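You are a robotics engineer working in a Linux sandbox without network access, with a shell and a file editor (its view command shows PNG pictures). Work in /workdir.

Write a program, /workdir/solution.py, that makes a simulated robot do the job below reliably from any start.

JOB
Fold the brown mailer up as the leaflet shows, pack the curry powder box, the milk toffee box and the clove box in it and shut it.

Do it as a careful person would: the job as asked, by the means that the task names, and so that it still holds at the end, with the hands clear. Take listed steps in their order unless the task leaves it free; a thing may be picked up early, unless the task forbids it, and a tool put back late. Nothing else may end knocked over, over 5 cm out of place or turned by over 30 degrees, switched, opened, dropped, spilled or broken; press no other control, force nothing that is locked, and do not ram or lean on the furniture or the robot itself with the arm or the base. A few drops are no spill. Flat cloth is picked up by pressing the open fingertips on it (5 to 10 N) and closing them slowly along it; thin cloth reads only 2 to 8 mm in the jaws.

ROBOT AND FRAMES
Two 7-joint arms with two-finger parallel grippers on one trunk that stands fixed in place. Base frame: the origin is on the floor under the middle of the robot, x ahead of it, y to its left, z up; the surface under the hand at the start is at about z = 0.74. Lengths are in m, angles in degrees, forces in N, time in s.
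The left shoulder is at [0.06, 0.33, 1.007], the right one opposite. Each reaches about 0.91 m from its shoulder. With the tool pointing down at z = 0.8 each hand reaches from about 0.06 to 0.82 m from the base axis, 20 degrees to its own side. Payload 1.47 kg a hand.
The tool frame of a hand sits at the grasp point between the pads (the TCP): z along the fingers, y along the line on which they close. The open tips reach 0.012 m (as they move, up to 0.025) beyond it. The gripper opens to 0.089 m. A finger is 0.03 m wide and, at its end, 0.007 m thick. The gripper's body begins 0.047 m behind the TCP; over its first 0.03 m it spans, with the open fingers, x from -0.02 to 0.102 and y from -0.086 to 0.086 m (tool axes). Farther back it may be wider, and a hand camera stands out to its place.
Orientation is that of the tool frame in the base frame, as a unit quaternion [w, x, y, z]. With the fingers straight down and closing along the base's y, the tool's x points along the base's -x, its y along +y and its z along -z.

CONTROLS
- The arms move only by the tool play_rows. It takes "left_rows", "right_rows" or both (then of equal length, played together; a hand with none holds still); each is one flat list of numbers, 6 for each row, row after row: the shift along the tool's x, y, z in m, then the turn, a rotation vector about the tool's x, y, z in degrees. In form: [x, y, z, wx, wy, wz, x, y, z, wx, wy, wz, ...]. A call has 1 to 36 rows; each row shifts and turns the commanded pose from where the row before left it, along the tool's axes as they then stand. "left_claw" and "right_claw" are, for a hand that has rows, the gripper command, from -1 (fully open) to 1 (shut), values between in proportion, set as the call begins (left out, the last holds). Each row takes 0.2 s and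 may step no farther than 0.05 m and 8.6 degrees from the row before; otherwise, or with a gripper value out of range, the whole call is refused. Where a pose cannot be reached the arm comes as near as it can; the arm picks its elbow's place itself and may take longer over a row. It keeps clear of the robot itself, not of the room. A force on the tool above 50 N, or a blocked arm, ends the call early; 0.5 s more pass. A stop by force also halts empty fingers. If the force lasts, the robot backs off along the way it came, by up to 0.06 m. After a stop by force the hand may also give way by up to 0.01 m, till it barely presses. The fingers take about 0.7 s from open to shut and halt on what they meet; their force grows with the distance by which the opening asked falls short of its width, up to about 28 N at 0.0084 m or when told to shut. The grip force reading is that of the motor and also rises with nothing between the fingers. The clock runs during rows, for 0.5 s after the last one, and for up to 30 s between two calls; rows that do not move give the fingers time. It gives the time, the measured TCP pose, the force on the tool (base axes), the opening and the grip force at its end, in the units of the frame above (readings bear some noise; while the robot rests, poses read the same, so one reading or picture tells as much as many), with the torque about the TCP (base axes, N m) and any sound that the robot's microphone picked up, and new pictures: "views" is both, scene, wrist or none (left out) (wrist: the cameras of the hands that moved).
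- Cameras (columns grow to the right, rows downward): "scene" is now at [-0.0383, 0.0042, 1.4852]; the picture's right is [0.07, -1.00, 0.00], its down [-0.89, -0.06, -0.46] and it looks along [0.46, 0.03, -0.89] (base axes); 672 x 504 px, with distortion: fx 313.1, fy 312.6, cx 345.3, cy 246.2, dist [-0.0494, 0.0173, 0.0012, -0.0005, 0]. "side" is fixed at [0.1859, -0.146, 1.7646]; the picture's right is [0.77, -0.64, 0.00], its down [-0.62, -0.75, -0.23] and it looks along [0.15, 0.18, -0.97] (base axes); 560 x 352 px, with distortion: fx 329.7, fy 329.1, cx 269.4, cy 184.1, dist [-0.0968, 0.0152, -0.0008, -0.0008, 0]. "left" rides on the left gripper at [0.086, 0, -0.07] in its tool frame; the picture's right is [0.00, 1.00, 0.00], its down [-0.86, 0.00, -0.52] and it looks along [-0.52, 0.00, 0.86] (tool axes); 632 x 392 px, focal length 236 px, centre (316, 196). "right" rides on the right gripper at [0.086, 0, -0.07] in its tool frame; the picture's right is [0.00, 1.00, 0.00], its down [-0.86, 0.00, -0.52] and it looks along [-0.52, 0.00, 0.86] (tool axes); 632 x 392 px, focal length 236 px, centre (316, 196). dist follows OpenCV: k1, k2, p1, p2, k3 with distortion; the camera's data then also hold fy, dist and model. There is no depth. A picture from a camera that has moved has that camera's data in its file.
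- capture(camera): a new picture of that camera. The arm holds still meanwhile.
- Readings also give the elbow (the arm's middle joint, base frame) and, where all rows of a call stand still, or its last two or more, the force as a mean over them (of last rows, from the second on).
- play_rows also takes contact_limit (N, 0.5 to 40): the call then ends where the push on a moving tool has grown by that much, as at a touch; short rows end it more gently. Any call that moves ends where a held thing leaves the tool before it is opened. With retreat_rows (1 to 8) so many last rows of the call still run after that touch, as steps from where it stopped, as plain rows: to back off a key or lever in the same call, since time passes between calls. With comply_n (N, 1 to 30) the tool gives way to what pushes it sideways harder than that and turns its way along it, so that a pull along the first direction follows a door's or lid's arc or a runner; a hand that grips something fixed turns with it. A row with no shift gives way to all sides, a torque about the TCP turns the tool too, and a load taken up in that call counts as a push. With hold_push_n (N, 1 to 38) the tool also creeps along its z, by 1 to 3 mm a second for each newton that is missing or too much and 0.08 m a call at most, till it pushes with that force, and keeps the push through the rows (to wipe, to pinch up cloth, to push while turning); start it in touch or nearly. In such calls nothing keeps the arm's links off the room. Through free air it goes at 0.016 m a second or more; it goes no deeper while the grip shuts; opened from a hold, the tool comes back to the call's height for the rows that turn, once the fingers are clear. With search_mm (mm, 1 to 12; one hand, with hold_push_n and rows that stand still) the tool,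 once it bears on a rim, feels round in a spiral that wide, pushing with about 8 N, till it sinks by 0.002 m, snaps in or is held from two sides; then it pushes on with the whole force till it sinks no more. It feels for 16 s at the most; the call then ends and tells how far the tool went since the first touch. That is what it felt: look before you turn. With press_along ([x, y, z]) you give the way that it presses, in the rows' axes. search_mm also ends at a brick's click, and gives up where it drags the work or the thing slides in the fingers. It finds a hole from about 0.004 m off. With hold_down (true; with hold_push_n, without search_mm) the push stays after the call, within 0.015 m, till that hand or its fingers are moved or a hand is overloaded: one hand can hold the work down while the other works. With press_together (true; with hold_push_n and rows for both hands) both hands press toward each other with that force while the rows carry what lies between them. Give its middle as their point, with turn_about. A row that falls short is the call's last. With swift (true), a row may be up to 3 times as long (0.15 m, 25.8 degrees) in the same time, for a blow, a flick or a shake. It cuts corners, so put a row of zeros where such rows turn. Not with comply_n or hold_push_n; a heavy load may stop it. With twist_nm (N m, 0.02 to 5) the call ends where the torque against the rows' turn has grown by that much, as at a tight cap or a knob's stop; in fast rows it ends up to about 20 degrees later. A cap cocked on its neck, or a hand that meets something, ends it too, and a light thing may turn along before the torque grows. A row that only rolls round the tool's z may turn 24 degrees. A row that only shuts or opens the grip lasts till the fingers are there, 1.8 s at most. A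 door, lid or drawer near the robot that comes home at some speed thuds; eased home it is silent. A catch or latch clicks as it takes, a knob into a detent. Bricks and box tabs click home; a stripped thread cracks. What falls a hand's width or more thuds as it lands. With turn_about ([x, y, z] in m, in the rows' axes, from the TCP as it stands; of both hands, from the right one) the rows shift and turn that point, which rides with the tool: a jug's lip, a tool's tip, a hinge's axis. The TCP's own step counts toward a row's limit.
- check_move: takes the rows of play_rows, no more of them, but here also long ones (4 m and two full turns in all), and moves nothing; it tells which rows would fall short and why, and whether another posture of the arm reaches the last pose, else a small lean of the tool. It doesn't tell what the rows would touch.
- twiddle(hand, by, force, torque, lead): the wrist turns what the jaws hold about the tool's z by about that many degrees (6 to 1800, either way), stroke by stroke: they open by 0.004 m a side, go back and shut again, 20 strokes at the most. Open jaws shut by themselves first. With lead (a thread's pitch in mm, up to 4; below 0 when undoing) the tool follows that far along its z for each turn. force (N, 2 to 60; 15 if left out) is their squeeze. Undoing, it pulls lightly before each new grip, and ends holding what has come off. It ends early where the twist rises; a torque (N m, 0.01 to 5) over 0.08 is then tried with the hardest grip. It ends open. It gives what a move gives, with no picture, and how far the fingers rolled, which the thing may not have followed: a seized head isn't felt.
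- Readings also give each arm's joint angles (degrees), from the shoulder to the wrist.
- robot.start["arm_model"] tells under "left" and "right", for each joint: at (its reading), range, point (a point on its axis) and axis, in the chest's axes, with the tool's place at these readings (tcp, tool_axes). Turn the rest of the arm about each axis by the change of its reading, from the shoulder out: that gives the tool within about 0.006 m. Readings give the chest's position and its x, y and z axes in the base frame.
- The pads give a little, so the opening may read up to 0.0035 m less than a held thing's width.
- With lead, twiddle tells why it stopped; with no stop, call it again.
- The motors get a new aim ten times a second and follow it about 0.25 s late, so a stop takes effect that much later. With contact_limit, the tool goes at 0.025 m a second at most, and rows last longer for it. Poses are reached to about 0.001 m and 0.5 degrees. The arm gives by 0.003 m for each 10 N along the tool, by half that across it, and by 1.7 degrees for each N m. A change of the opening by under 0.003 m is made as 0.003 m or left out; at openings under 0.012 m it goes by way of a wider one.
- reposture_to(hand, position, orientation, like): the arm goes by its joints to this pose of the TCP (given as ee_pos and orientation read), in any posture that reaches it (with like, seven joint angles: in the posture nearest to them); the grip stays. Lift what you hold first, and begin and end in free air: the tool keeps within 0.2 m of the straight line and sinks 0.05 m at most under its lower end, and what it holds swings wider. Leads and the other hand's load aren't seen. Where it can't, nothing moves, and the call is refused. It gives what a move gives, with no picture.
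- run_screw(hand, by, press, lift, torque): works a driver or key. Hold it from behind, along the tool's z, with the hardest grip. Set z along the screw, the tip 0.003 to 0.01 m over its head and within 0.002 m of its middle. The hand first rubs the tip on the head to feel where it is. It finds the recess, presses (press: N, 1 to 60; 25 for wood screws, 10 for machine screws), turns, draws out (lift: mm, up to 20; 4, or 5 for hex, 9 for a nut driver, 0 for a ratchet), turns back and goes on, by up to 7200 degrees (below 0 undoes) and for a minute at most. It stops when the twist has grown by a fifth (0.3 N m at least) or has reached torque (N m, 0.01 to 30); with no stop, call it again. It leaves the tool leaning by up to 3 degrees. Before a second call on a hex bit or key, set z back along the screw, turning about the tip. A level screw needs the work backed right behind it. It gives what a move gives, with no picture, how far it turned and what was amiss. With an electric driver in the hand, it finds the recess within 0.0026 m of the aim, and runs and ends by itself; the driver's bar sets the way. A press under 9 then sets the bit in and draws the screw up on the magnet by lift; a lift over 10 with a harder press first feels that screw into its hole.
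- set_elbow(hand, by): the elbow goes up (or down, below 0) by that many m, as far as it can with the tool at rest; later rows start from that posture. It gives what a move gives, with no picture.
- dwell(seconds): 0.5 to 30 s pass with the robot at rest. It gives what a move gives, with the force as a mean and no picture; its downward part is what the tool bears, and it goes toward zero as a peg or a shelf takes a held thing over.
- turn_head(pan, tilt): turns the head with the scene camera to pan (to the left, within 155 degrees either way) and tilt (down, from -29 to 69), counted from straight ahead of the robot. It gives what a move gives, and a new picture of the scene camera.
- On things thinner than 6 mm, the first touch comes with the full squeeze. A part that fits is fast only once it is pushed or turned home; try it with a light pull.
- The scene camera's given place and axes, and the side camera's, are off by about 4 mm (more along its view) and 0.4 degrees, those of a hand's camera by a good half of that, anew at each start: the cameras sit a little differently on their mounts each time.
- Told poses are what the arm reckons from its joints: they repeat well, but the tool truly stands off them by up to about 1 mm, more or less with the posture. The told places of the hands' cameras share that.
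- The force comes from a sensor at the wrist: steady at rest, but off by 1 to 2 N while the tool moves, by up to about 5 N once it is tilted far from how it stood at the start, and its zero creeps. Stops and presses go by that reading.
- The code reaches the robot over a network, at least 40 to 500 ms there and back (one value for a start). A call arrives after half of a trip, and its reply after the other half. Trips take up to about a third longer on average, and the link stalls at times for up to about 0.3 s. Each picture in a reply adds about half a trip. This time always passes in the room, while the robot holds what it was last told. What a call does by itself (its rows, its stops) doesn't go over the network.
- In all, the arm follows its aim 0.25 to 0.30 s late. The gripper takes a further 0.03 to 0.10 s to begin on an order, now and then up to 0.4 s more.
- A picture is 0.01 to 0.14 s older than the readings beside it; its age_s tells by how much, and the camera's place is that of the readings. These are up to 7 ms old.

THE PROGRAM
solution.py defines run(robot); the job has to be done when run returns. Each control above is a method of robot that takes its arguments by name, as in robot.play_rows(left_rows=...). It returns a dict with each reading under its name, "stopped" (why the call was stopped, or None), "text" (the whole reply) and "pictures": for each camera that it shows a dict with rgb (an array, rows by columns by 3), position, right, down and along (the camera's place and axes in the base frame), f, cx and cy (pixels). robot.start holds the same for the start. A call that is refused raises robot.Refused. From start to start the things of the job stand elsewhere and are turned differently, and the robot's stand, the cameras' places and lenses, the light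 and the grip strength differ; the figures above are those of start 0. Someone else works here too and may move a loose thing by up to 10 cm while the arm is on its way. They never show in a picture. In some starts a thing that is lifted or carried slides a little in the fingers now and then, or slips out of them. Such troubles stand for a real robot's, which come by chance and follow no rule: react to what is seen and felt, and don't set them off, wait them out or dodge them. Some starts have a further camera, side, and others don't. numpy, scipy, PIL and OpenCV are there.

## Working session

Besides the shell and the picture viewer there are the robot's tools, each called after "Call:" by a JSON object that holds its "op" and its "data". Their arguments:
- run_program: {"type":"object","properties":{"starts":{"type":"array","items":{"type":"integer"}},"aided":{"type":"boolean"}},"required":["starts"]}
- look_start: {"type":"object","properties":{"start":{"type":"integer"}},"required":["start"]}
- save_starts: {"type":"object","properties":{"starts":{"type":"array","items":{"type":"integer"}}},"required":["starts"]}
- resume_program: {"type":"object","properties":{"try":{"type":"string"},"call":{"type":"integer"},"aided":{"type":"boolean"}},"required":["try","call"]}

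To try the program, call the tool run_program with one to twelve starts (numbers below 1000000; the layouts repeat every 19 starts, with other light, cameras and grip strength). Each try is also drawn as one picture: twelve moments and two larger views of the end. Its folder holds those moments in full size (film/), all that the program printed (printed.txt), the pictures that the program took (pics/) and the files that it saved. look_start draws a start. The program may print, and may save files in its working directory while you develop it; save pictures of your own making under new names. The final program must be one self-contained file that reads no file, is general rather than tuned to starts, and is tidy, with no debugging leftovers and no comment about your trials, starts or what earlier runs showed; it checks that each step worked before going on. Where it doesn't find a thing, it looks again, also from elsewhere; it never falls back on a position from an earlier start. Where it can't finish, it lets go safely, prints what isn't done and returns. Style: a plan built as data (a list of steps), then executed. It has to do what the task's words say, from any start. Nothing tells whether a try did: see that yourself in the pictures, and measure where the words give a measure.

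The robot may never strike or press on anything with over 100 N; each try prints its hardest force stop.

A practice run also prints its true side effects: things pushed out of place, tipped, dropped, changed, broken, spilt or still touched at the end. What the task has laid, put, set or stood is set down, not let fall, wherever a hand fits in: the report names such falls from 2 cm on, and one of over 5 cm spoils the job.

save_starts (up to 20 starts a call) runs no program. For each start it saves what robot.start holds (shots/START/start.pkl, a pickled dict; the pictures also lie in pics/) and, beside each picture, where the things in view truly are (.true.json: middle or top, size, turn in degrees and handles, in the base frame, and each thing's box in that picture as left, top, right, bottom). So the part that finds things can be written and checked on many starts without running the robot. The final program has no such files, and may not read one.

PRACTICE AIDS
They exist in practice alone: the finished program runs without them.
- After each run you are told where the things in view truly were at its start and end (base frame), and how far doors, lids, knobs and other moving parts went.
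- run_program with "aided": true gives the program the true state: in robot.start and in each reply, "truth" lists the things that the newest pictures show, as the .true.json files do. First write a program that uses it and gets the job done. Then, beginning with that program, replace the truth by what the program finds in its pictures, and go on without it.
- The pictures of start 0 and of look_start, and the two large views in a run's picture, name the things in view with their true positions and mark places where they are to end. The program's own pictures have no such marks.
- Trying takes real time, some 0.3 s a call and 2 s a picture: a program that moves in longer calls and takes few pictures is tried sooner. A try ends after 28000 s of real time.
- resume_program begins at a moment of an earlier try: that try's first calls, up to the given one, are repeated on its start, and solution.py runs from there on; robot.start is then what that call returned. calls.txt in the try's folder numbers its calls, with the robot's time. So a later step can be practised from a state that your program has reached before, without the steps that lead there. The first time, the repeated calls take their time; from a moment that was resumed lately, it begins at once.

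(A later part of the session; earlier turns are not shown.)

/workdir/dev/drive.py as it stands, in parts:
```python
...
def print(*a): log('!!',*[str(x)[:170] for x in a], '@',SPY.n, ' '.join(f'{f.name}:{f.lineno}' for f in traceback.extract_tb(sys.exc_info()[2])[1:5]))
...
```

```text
truly, at the start (base frame, m): brown mailer middle [0.381, 0.184, 0.741], turned -96.0 degrees; curry powder box middle [0.543, -0.032, 0.75], turned 82.0 degrees; brown mailer inside top [0.385, 0.183, 0.743], turned -96.0 degrees; milk toffee box middle [0.314, -0.115, 0.749], turned 70.0 degrees; clove box middle [0.432, -0.071, 0.749], turned 10.0 degrees; brown mailer right lid wing middle [0.543, 0.06, 0.741], turned to 0.0 degrees (shut 90.0, open 0.0); brown mailer right back ear middle [0.454, 0.058, 0.741], turned to 0.0 degrees (shut 90.0, open 0.0); cup lid middle [0.567, -0.25, 0.746], turned 90.0 degrees; brown mailer right inner wall middle [0.362, -0.009, 0.741], turned to 0.0 degrees (shut 90.0, open 0.0); cup lid middle [0.485, -0.272, 0.746], turned 90.0 degrees; brown mailer right wall top middle [0.365, 0.024, 0.741], turned to 0.0 degrees (shut 90.0, open 0.0); brown mailer right outer wall middle [0.368, 0.058, 0.741], turned to -0.0 degrees (shut 90.0, open 0.0); brown mailer back wall middle [0.467, 0.175, 0.741], turned to -0.0 degrees (shut 90.0, open 0.0); brown mailer left outer wall middle [0.393, 0.309, 0.741], turned to -0.0 degrees (shut 90.0, open 0.0); brown mailer left back ear middle [0.477, 0.292, 0.741], turned to 0.0 degrees (shut 90.0, open 0.0); brown mailer front wall middle [0.294, 0.192, 0.741], turned to 0.0 degrees (shut 90.0, open 0.0)
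truly, at the end (base frame, m): brown mailer middle [0.418, 0.234, 0.741], turned -110.0 degrees; curry powder box middle [0.438, 0.284, 0.753], turned 160.0 degrees; brown mailer inside top [0.422, 0.233, 0.743], turned -110.0 degrees; milk toffee box middle [0.402, 0.184, 0.752], turned 162.0 degrees; clove box middle [0.417, 0.233, 0.752], turned -19.0 degrees; brown mailer right wall top middle [0.387, 0.147, 0.803], turned to 83.1 degrees (shut 90.0, open 0.0); brown mailer left wall top middle [0.449, 0.321, 0.803], turned to 86.0 degrees (shut 90.0, open 0.0); brown mailer right lid wing middle [0.39, 0.154, 0.778], turned to 90.9 degrees (shut 90.0, open 0.0); brown mailer left lid wing middle [0.447, 0.313, 0.778], turned to 91.1 degrees (shut 90.0, open 0.0); brown mailer right outer wall middle [0.386, 0.143, 0.772], turned to 89.6 degrees (shut 90.0, open 0.0); brown mailer left outer wall middle [0.45, 0.324, 0.772], turned to 89.6 degrees (shut 90.0, open 0.0); brown mailer right inner wall middle [0.388, 0.15, 0.773], turned to 96.1 degrees (shut 90.0, open 0.0); brown mailer left inner wall middle [0.448, 0.318, 0.773], turned to 93.3 degrees (shut 90.0, open 0.0); brown mailer right front ear middle [0.357, 0.157, 0.771], turned to 89.5 degrees (shut 90.0, open 0.0); brown mailer left front ear middle [0.419, 0.332, 0.771], turned to 89.5 degrees (shut 90.0, open 0.0); brown mailer right back ear middle [0.416, 0.136, 0.77], turned to 89.5 degrees (shut 90.0, open 0.0)
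truly, parts that move: brown mailer right lid wing turns from 90 (shut) to 0 (open) degrees: 0 at the start, 0 to 155.2 on the way, 90.9 at the end; brown mailer right back ear turns from 90 (shut) to 0 (open) degrees: 0 at the start, -22.8 to 135.4 on the way, 89.5 at the end; brown mailer right inner wall turns from 90 (shut) to 0 (open) degrees: 0 at the start, 0 to 99 on the way, 96.1 at the end; brown mailer right wall top turns from 90 (shut) to 0 (open) degrees: 0 at the start, -1.1 to 98.6 on the way, 83.1 at the end; brown mailer right outer wall turns from 90 (shut) to 0 (open) degrees: -0 at the start, -2 to 90.4 on the way, 89.6 at the end; brown mailer back wall turns from 90 (shut) to 0 (open) degrees: -0 at the start, -0 to 146.3 on the way, 91.2 at the end; brown mailer left outer wall turns from 90 (shut) to 0 (open) degrees: -0 at the start, -0 to 90.4 on the way, 89.6 at the end; brown mailer left back ear turns from 90 (shut) to 0 (open) degrees: 0 at the start, -22.8 to 136.5 on the way, 89.5 at the end
The mailer is folded, packed and shut.

start 228: the program ran to its end; ended at 1336 s after 679 calls; force stops 0; side effects: none; picture: runs/097_start228/film.png
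truly, at the start (base frame, m): brown mailer middle [0.329, 0.158, 0.741], turned -57.0 degrees; curry powder box middle [0.385, -0.202, 0.75], turned 142.0 degrees; brown mailer inside top [0.332, 0.16, 0.743], turned -57.0 degrees; milk toffee box middle [0.482, -0.196, 0.749], turned 102.0 degrees; clove box middle [0.242, -0.149, 0.749], turned -91.0 degrees; cup lid middle [0.567, -0.35, 0.746], turned 90.0 degrees; cup lid middle [0.485, -0.372, 0.746], turned 90.0 degrees; cup lid middle [0.481, -0.454, 0.746], turned 90.0 degrees; box cover middle [0.65, -0.502, 0.767], turned 90.0 degrees; brown mailer back wall middle [0.402, 0.205, 0.741], turned to -0.0 degrees (shut 90.0, open 0.0); brown mailer lid middle [0.473, 0.252, 0.741], turned to -0.0 degrees (shut 90.0, open 0.0); cup lid middle [0.485, -0.535, 0.746], turned 90.0 degrees; brown mailer right back ear middle [0.465, 0.106, 0.741], turned to 0.0 degrees (shut 90.0, open 0.0); brown mailer right lid wing middle [0.532, 0.162, 0.741], turned to 0.0 degrees (shut 90.0, open 0.0); brown mailer left back ear middle [0.337, 0.303, 0.741], turned to 0.0 degrees (shut 90.0, open 0.0); brown mailer right outer wall middle [0.398, 0.052, 0.741], turned to -0.0 degrees (shut 90.0, open 0.0)
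truly, at the end (base frame, m): brown mailer middle [0.381, 0.106, 0.741], turned -77.0 degrees; curry powder box middle [0.37, 0.16, 0.753], turned -167.0 degrees; brown mailer inside top [0.385, 0.107, 0.743], turned -77.0 degrees; milk toffee box middle [0.394, 0.053, 0.752], turned -165.0 degrees; clove box middle [0.381, 0.106, 0.752], turned 13.0 degrees; brown mailer left wall top middle [0.361, 0.197, 0.803], turned to 86.4 degrees (shut 90.0, open 0.0); brown mailer right wall top middle [0.402, 0.016, 0.803], turned to 83.2 degrees (shut 90.0, open 0.0); brown mailer left lid wing middle [0.363, 0.189, 0.778], turned to 89.2 degrees (shut 90.0, open 0.0); brown mailer right lid wing middle [0.4, 0.023, 0.778], turned to 89.0 degrees (shut 90.0, open 0.0); brown mailer left outer wall middle [0.36, 0.2, 0.772], turned to 89.6 degrees (shut 90.0, open 0.0); brown mailer right outer wall middle [0.402, 0.012, 0.772], turned to 89.6 degrees (shut 90.0, open 0.0); brown mailer right inner wall middle [0.401, 0.019, 0.773], turned to 96.1 degrees (shut 90.0, open 0.0); brown mailer left inner wall middle [0.362, 0.193, 0.773], turned to 93.0 degrees (shut 90.0, open 0.0); brown mailer left front ear middle [0.33, 0.189, 0.771], turned to 89.5 degrees (shut 90.0, open 0.0); brown mailer right front ear middle [0.371, 0.009, 0.771], turned to 89.5 degrees (shut 90.0, open 0.0); brown mailer left back ear middle [0.391, 0.203, 0.77], turned to 89.5 degrees (shut 90.0, open 0.0)
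truly, parts that move: brown mailer back wall turns from 90 (shut) to 0 (open) degrees: -0 at the start, -0.1 to 146.3 on the way, 91.2 at the end; brown mailer lid turns from 90 (shut) to 0 (open) degrees: -0 at the start, -1.1 to 91.2 on the way, 91.1 at the end; brown mailer right back ear turns from 90 (shut) to 0 (open) degrees: 0 at the start, -22.9 to 132.9 on the way, 89.5 at the end; brown mailer right lid wing turns from 90 (shut) to 0 (open) degrees: 0 at the start, 0 to 150.7 on the way, 89 at the end; brown mailer left back ear turns from 90 (shut) to 0 (open) degrees: 0 at the start, -22.9 to 134.1 on the way, 89.5 at the end; brown mailer right outer wall turns from 90 (shut) to 0 (open) degrees: -0 at the start, -2.6 to 90.4 on the way, 89.6 at the end; brown mailer left lid wing turns from 90 (shut) to 0 (open) degrees: 0 at the start, 0 to 152.7 on the way, 89.2 at the end; brown mailer tuck flap turns from 90 (shut) to 0 (open) degrees: -0 at the start, -0.3 to 124.6 on the way, 88.5 at the end
The mailer is folded, packed and shut.

start 229: the program ran to its end; ended at 1454 s after 704 calls; force stops 1, the hardest at 50 N; side effects: none; picture: runs/097_start229/film.png
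truly, at the start (base frame, m): brown mailer middle [0.395, 0.163, 0.741], turned -125.0 degrees; curry powder box middle [0.577, -0.196, 0.75], turned -175.0 degrees; brown mailer inside top [0.398, 0.161, 0.743], turned -125.0 degrees; milk toffee box middle [0.464, -0.135, 0.749], turned 69.0 degrees; clove box middle [0.366, -0.2, 0.749], turned 35.0 degrees; brown mailer right lid wing middle [0.477, -0.023, 0.741], turned to 0.0 degrees (shut 90.0, open 0.0); brown mailer right back ear middle [0.399, 0.018, 0.741], turned to 0.0 degrees (shut 90.0, open 0.0); cup lid middle [0.485, -0.372, 0.746], turned 90.0 degrees; brown mailer left outer wall middle [0.467, 0.267, 0.741], turned to -0.0 degrees (shut 90.0, open 0.0); brown mailer front wall middle [0.324, 0.212, 0.741], turned to 0.0 degrees (shut 90.0, open 0.0); cup lid middle [0.567, -0.35, 0.746], turned 90.0 degrees; brown mailer left front ear middle [0.391, 0.308, 0.741], turned to -0.0 degrees (shut 90.0, open 0.0); brown mailer back wall middle [0.467, 0.113, 0.741], turned to -0.0 degrees (shut 90.0, open 0.0); brown mailer left wall top middle [0.486, 0.295, 0.741], turned to 0.0 degrees (shut 90.0, open 0.0); brown mailer left back ear middle [0.532, 0.211, 0.741], turned to 0.0 degrees (shut 90.0, open 0.0); brown mailer right inner wall middle [0.285, 0.003, 0.741], turned to 0.0 degrees (shut 90.0, open 0.0)
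truly, at the end (base frame, m): brown mailer middle [0.387, 0.104, 0.741], turned -74.0 degrees; curry powder box middle [0.374, 0.158, 0.753], turned -164.0 degrees; brown mailer inside top [0.391, 0.105, 0.743], turned -74.0 degrees; milk toffee box middle [0.402, 0.051, 0.752], turned -163.0 degrees; clove box middle [0.387, 0.105, 0.752], turned -163.0 degrees; brown mailer right wall top middle [0.413, 0.015, 0.803], turned to 83.4 degrees (shut 90.0, open 0.0); brown mailer left wall top middle [0.361, 0.193, 0.803], turned to 86.2 degrees (shut 90.0, open 0.0); brown mailer left lid wing middle [0.364, 0.186, 0.778], turned to 89.3 degrees (shut 90.0, open 0.0); brown mailer right lid wing middle [0.412, 0.023, 0.778], turned to 89.0 degrees (shut 90.0, open 0.0); brown mailer right outer wall middle [0.414, 0.012, 0.772], turned to 89.6 degrees (shut 90.0, open 0.0); brown mailer left outer wall middle [0.36, 0.196, 0.772], turned to 89.6 degrees (shut 90.0, open 0.0); brown mailer right inner wall middle [0.412, 0.019, 0.773], turned to 95.9 degrees (shut 90.0, open 0.0); brown mailer left inner wall middle [0.362, 0.19, 0.773], turned to 93.2 degrees (shut 90.0, open 0.0); brown mailer left front ear middle [0.331, 0.184, 0.771], turned to 89.5 degrees (shut 90.0, open 0.0); brown mailer right front ear middle [0.383, 0.006, 0.771], turned to 89.5 degrees (shut 90.0, open 0.0); brown mailer right back ear middle [0.443, 0.024, 0.77], turned to 89.5 degrees (shut 90.0, open 0.0)
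truly, parts that move: brown mailer right lid wing turns from 90 (shut) to 0 (open) degrees: 0 at the start, 0 to 151.4 on the way, 89 at the end; brown mailer right back ear turns from 90 (shut) to 0 (open) degrees: 0 at the start, -22.2 to 132.2 on the way, 89.5 at the end; brown mailer left outer wall turns from 90 (shut) to 0 (open) degrees: -0 at the start, -0 to 90.4 on the way, 89.6 at the end; brown mailer front wall turns from 90 (shut) to 0 (open) degrees: 0 at the start, 0 to 142.1 on the way, 89.2 at the end; brown mailer left front ear turns from 90 (shut) to 0 (open) degrees: -0 at the start, -15.5 to 138.6 on the way, 89.5 at the end; brown mailer back wall turns from 90 (shut) to 0 (open) degrees: -0 at the start, -0 to 146.1 on the way, 91.2 at the end; brown mailer left wall top turns from 90 (shut) to 0 (open) degrees: 0 at the start, 0 to 99 on the way, 86.2 at the end; brown mailer left back ear turns from 90 (shut) to 0 (open) degrees: 0 at the start, -22.2 to 133.4 on the way, 89.5 at the end
fold the left ears in: stopped in row 3 (right hand): the force on the tool passed its limit at 50 N (the readings are from after the stop); the commanded pose is now the measured one
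The mailer is folded, packed and shut.

start 230: the program ran to its end; ended at 1446 s after 648 calls; force stops 0; side effects: none; picture: runs/097_start230/film.png
truly, at the start (base frame, m): brown mailer middle [0.31, 0.188, 0.741], turned -72.0 degrees; curry powder box middle [0.281, -0.125, 0.75], turned -23.0 degrees; brown mailer inside top [0.314, 0.189, 0.743], turned -72.0 degrees; milk toffee box middle [0.381, -0.119, 0.749], turned -111.0 degrees; clove box middle [0.472, -0.105, 0.749], turned 95.0 degrees; cup lid middle [0.567, -0.3, 0.746], turned 90.0 degrees; cup lid middle [0.485, -0.322, 0.746], turned 90.0 degrees; cup lid middle [0.481, -0.404, 0.746], turned 90.0 degrees; box cover middle [0.65, -0.452, 0.767], turned 90.0 degrees; cup lid middle [0.485, -0.485, 0.746], turned 90.0 degrees; brown mailer back wall middle [0.392, 0.216, 0.741], turned to -0.0 degrees (shut 90.0, open 0.0); brown mailer lid middle [0.473, 0.243, 0.741], turned to -0.0 degrees (shut 90.0, open 0.0); brown mailer left back ear middle [0.354, 0.326, 0.741], turned to 0.0 degrees (shut 90.0, open 0.0); brown mailer left lid wing middle [0.44, 0.344, 0.741], turned to 0.0 degrees (shut 90.0, open 0.0); brown mailer right back ear middle [0.428, 0.104, 0.741], turned to 0.0 degrees (shut 90.0, open 0.0); brown mailer left outer wall middle [0.27, 0.308, 0.741], turned to -0.0 degrees (shut 90.0, open 0.0)
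truly, at the end (base frame, m): brown mailer middle [0.401, 0.196, 0.741], turned -90.0 degrees; curry powder box middle [0.404, 0.253, 0.753], turned -1.0 degrees; brown mailer inside top [0.405, 0.196, 0.743], turned -90.0 degrees; milk toffee box middle [0.402, 0.14, 0.752], turned 2.0 degrees; clove box middle [0.403, 0.198, 0.752], turned 180.0 degrees; brown mailer left wall top middle [0.401, 0.289, 0.803], turned to 84.5 degrees (shut 90.0, open 0.0); brown mailer right wall top middle [0.401, 0.103, 0.803], turned to 82.8 degrees (shut 90.0, open 0.0); brown mailer left lid wing middle [0.402, 0.28, 0.778], turned to 90.7 degrees (shut 90.0, open 0.0); brown mailer right lid wing middle [0.402, 0.112, 0.778], turned to 90.5 degrees (shut 90.0, open 0.0); brown mailer left outer wall middle [0.401, 0.292, 0.772], turned to 89.6 degrees (shut 90.0, open 0.0); brown mailer right outer wall middle [0.401, 0.1, 0.772], turned to 89.6 degrees (shut 90.0, open 0.0); brown mailer left inner wall middle [0.401, 0.285, 0.773], turned to 94.8 degrees (shut 90.0, open 0.0); brown mailer right inner wall middle [0.401, 0.107, 0.773], turned to 96.5 degrees (shut 90.0, open 0.0); brown mailer left front ear middle [0.369, 0.288, 0.771], turned to 89.5 degrees (shut 90.0, open 0.0); brown mailer right front ear middle [0.369, 0.103, 0.771], turned to 89.5 degrees (shut 90.0, open 0.0); brown mailer left back ear middle [0.432, 0.289, 0.77], turned to 89.5 degrees (shut 90.0, open 0.0)
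truly, parts that move: brown mailer back wall turns from 90 (shut) to 0 (open) degrees: -0 at the start, -0.1 to 146.4 on the way, 91.2 at the end; brown mailer lid turns from 90 (shut) to 0 (open) degrees: -0 at the start, -1 to 91.2 on the way, 91.1 at the end; brown mailer left back ear turns from 90 (shut) to 0 (open) degrees: 0 at the start, -22.9 to 134.1 on the way, 89.5 at the end; brown mailer left lid wing turns from 90 (shut) to 0 (open) degrees: 0 at the start, 0 to 154.7 on the way, 90.7 at the end; brown mailer right back ear turns from 90 (shut) to 0 (open) degrees: 0 at the start, -22.9 to 135.1 on the way, 89.5 at the end; brown mailer left outer wall turns from 90 (shut) to 0 (open) degrees: -0 at the start, -0 to 90.4 on the way, 89.6 at the end; brown mailer left wall top turns from 90 (shut) to 0 (open) degrees: 0 at the start, 0 to 99.1 on the way, 84.5 at the end; brown mailer left inner wall turns from 90 (shut) to 0 (open) degrees: 0 at the start, 0 to 110.6 on the way, 94.8 at the end
The mailer is folded, packed and shut.
```

```bash
cd /workdir; cmp solution.py keep/solution_095.py && echo same; python3 tools/lint.py; wc -l solution.py; ls runs | tail -15; ls runs/097_start220 runs/097_start220/film; ls runs/097_start220/pics | tail -40
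```

```text
same
unused def run
unused in __init__ {'image'}
[] 0 1763
1762 solution.py
094_start1017
094_start14
094_start217
097_start1021
097_start220
097_start221
097_start222
097_start223
097_start224
097_start225
097_start226
097_start227
097_start228
097_start229
097_start230
runs/097_start220:
calls.txt
film
film.png
pics
printed.txt
solution.py

runs/097_start220/film:
00_0s.png
01_52s.png
02_91s.png
03_150s.png
04_238s.png
05_381s.png
06_532s.png
07_731s.png
08_904s.png
09_1113s.png
10_1303s.png
11_1551s.png
655_left.json
655_left.png
658_right.json
658_right.png
664_left.json
664_left.png
681_left.json
681_left.png
683_right.json
683_right.png
686_right.json
686_right.png
689_left.json
689_left.png
694_right.json
694_right.png
711_left.json
711_left.png
713_right.json
713_right.png
716_right.json
716_right.png
717_right.json
717_right.png
724_left.json
724_left.png
746_left.json
746_left.png
748_right.json
748_right.png
751_right.json
751_right.png
763_left.json
763_left.png
795_right.json
795_right.png
797_left.json
797_left.png
798_right.json
798_right.png
```

```bash
cd /workdir; head -c 6000 runs/097_start220/printed.txt
```

```text
fold the left ears in: stopped in row 4 (right hand): the force on the tool passed its limit at 50 N (the readings are from after the stop); the commanded pose is now the measured one
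The mailer is folded, packed and shut.
```

View /workdir/runs/097_start220/film.png

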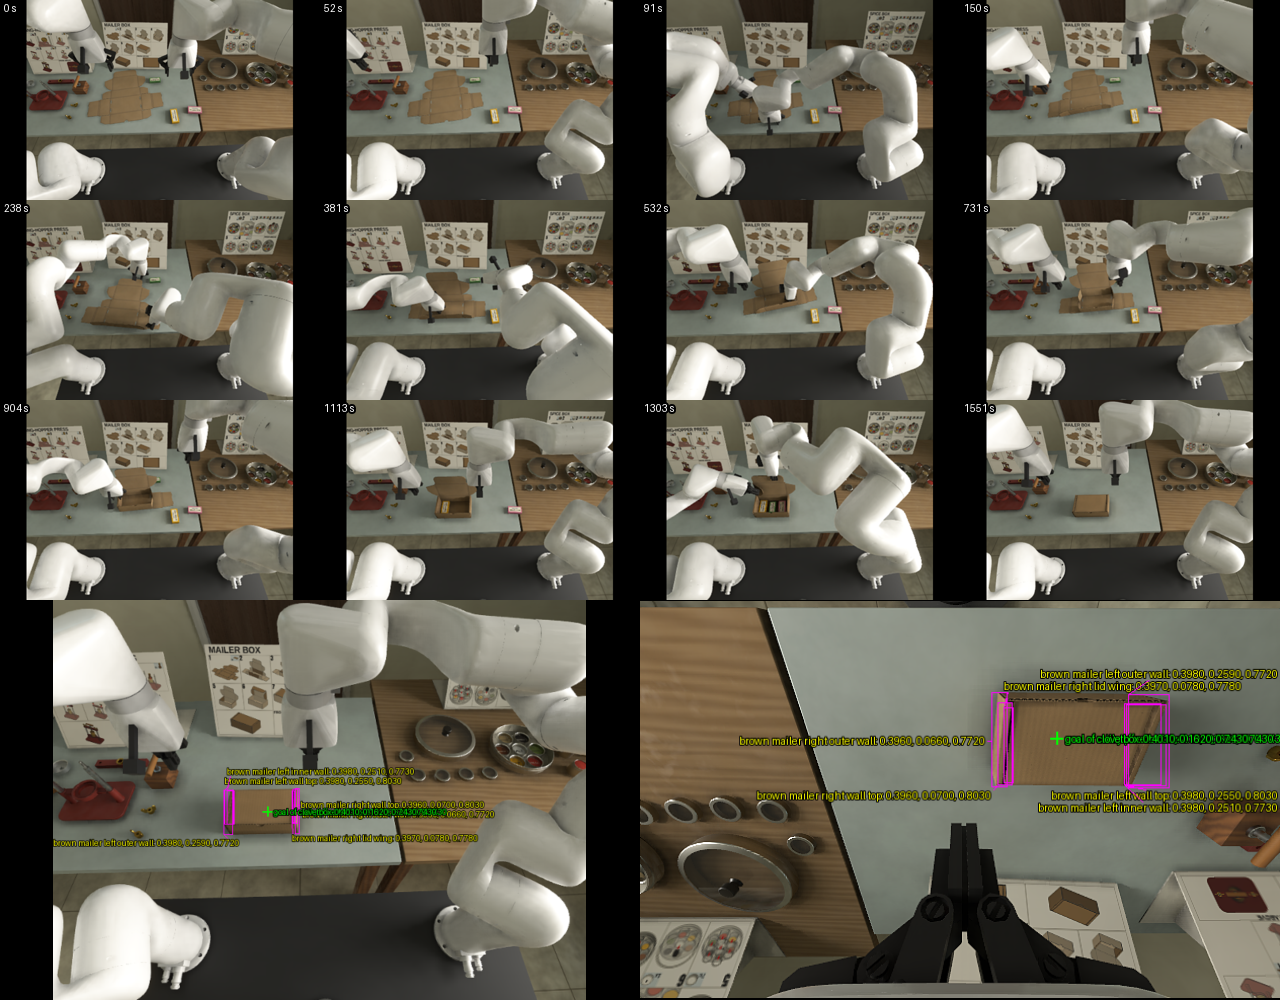

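```bash
cd /workdir; cat runs/097_start229/printed.txt; echo; cat runs/097_start221/printed.txt; echo; head -30 runs/097_start220/calls.txt | cut -c1-220; wc -l runs/097_start220/calls.txt; ls src; wc -l src/*
```

```text
fold the left ears in: stopped in row 3 (right hand): the force on the tool passed its limit at 50 N (the readings are from after the stop); the commanded pose is now the measured one
The mailer is folded, packed and shut.

pack the milk toffee box: stopped in row 6 (right hand): the held thing left the tool; the commanded pose is now the measured one
The mailer is folded, packed and shut.

1 1.7 s play_rows
2 2.7 s reposture_to
3 6.5 s reposture_to
4 6.7 s capture
5 9.5 s play_rows
6 11.1 s play_rows
7 12.4 s play_rows
8 12.6 s capture
9 15.2 s play_rows
10 19.3 s play_rows
11 22.2 s play_rows
12 23.8 s play_rows
13 24.0 s capture
14 27.5 s play_rows
15 27.8 s capture
16 31.3 s play_rows
17 31.5 s capture
18 37.0 s play_rows
19 39.2 s play_rows
20 39.5 s capture
21 43.0 s play_rows
22 43.2 s capture
23 46.7 s play_rows
24 47.0 s capture
25 52.5 s play_rows
26 55.6 s play_rows
27 57.0 s play_rows
28 59.9 s reposture_to
29 61.7 s play_rows
30 61.9 s capture
735 runs/097_start220/calls.txt
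a_geometry.py
b_vision.py
c_arms.py
d_table.py
e_job.py
f_fold.py
g_shut.py
h_check.py
i_plan.py
  156 src/a_geometry.py
  246 src/b_vision.py
  216 src/c_arms.py
  125 src/d_table.py
  188 src/e_job.py
  409 src/f_fold.py
  259 src/g_shut.py
   80 src/h_check.py
   83 src/i_plan.py
 1762 total
```

```bash
cd /workdir; python3 - <<'E'
from PIL import Image
import glob
im=Image.open('runs/097_start220/film/10_1303s.png'); print(im.size)
w,h=im.size
im.crop((int(w*.25),int(h*.3),int(w*.6),int(h*.68))).resize((1000,810),Image.LANCZOS).save('/tmp/c220.png')
# contact sheet: last two film frames for all 12 starts
ds=sorted(glob.glob('runs/097_start*'))
sheet=Image.new('RGB',(4*400,6*300))
for i,d in enumerate(ds):
    fs=sorted(glob.glob(d+'/film/*.png'))
    for j,f in enumerate(fs[-2:]):
        a=Image.open(f).convert('RGB'); w,h=a.size
        a=a.crop((int(w*.15),int(h*.2),int(w*.8),int(h*.85))).resize((400,300),Image.LANCZOS)
        k=2*i+j
        sheet.paste(a,((k%4)*400,(k//4)*300))
sheet.save('/tmp/sheet097.png'); print(ds)
E
```

```text
(640, 400)
['runs/097_start1021', 'runs/097_start220', 'runs/097_start221', 'runs/097_start222', 'runs/097_start223', 'runs/097_start224', 'runs/097_start225', 'runs/097_start226', 'runs/097_start227', 'runs/097_start228', 'runs/097_start229', 'runs/097_start230']
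```

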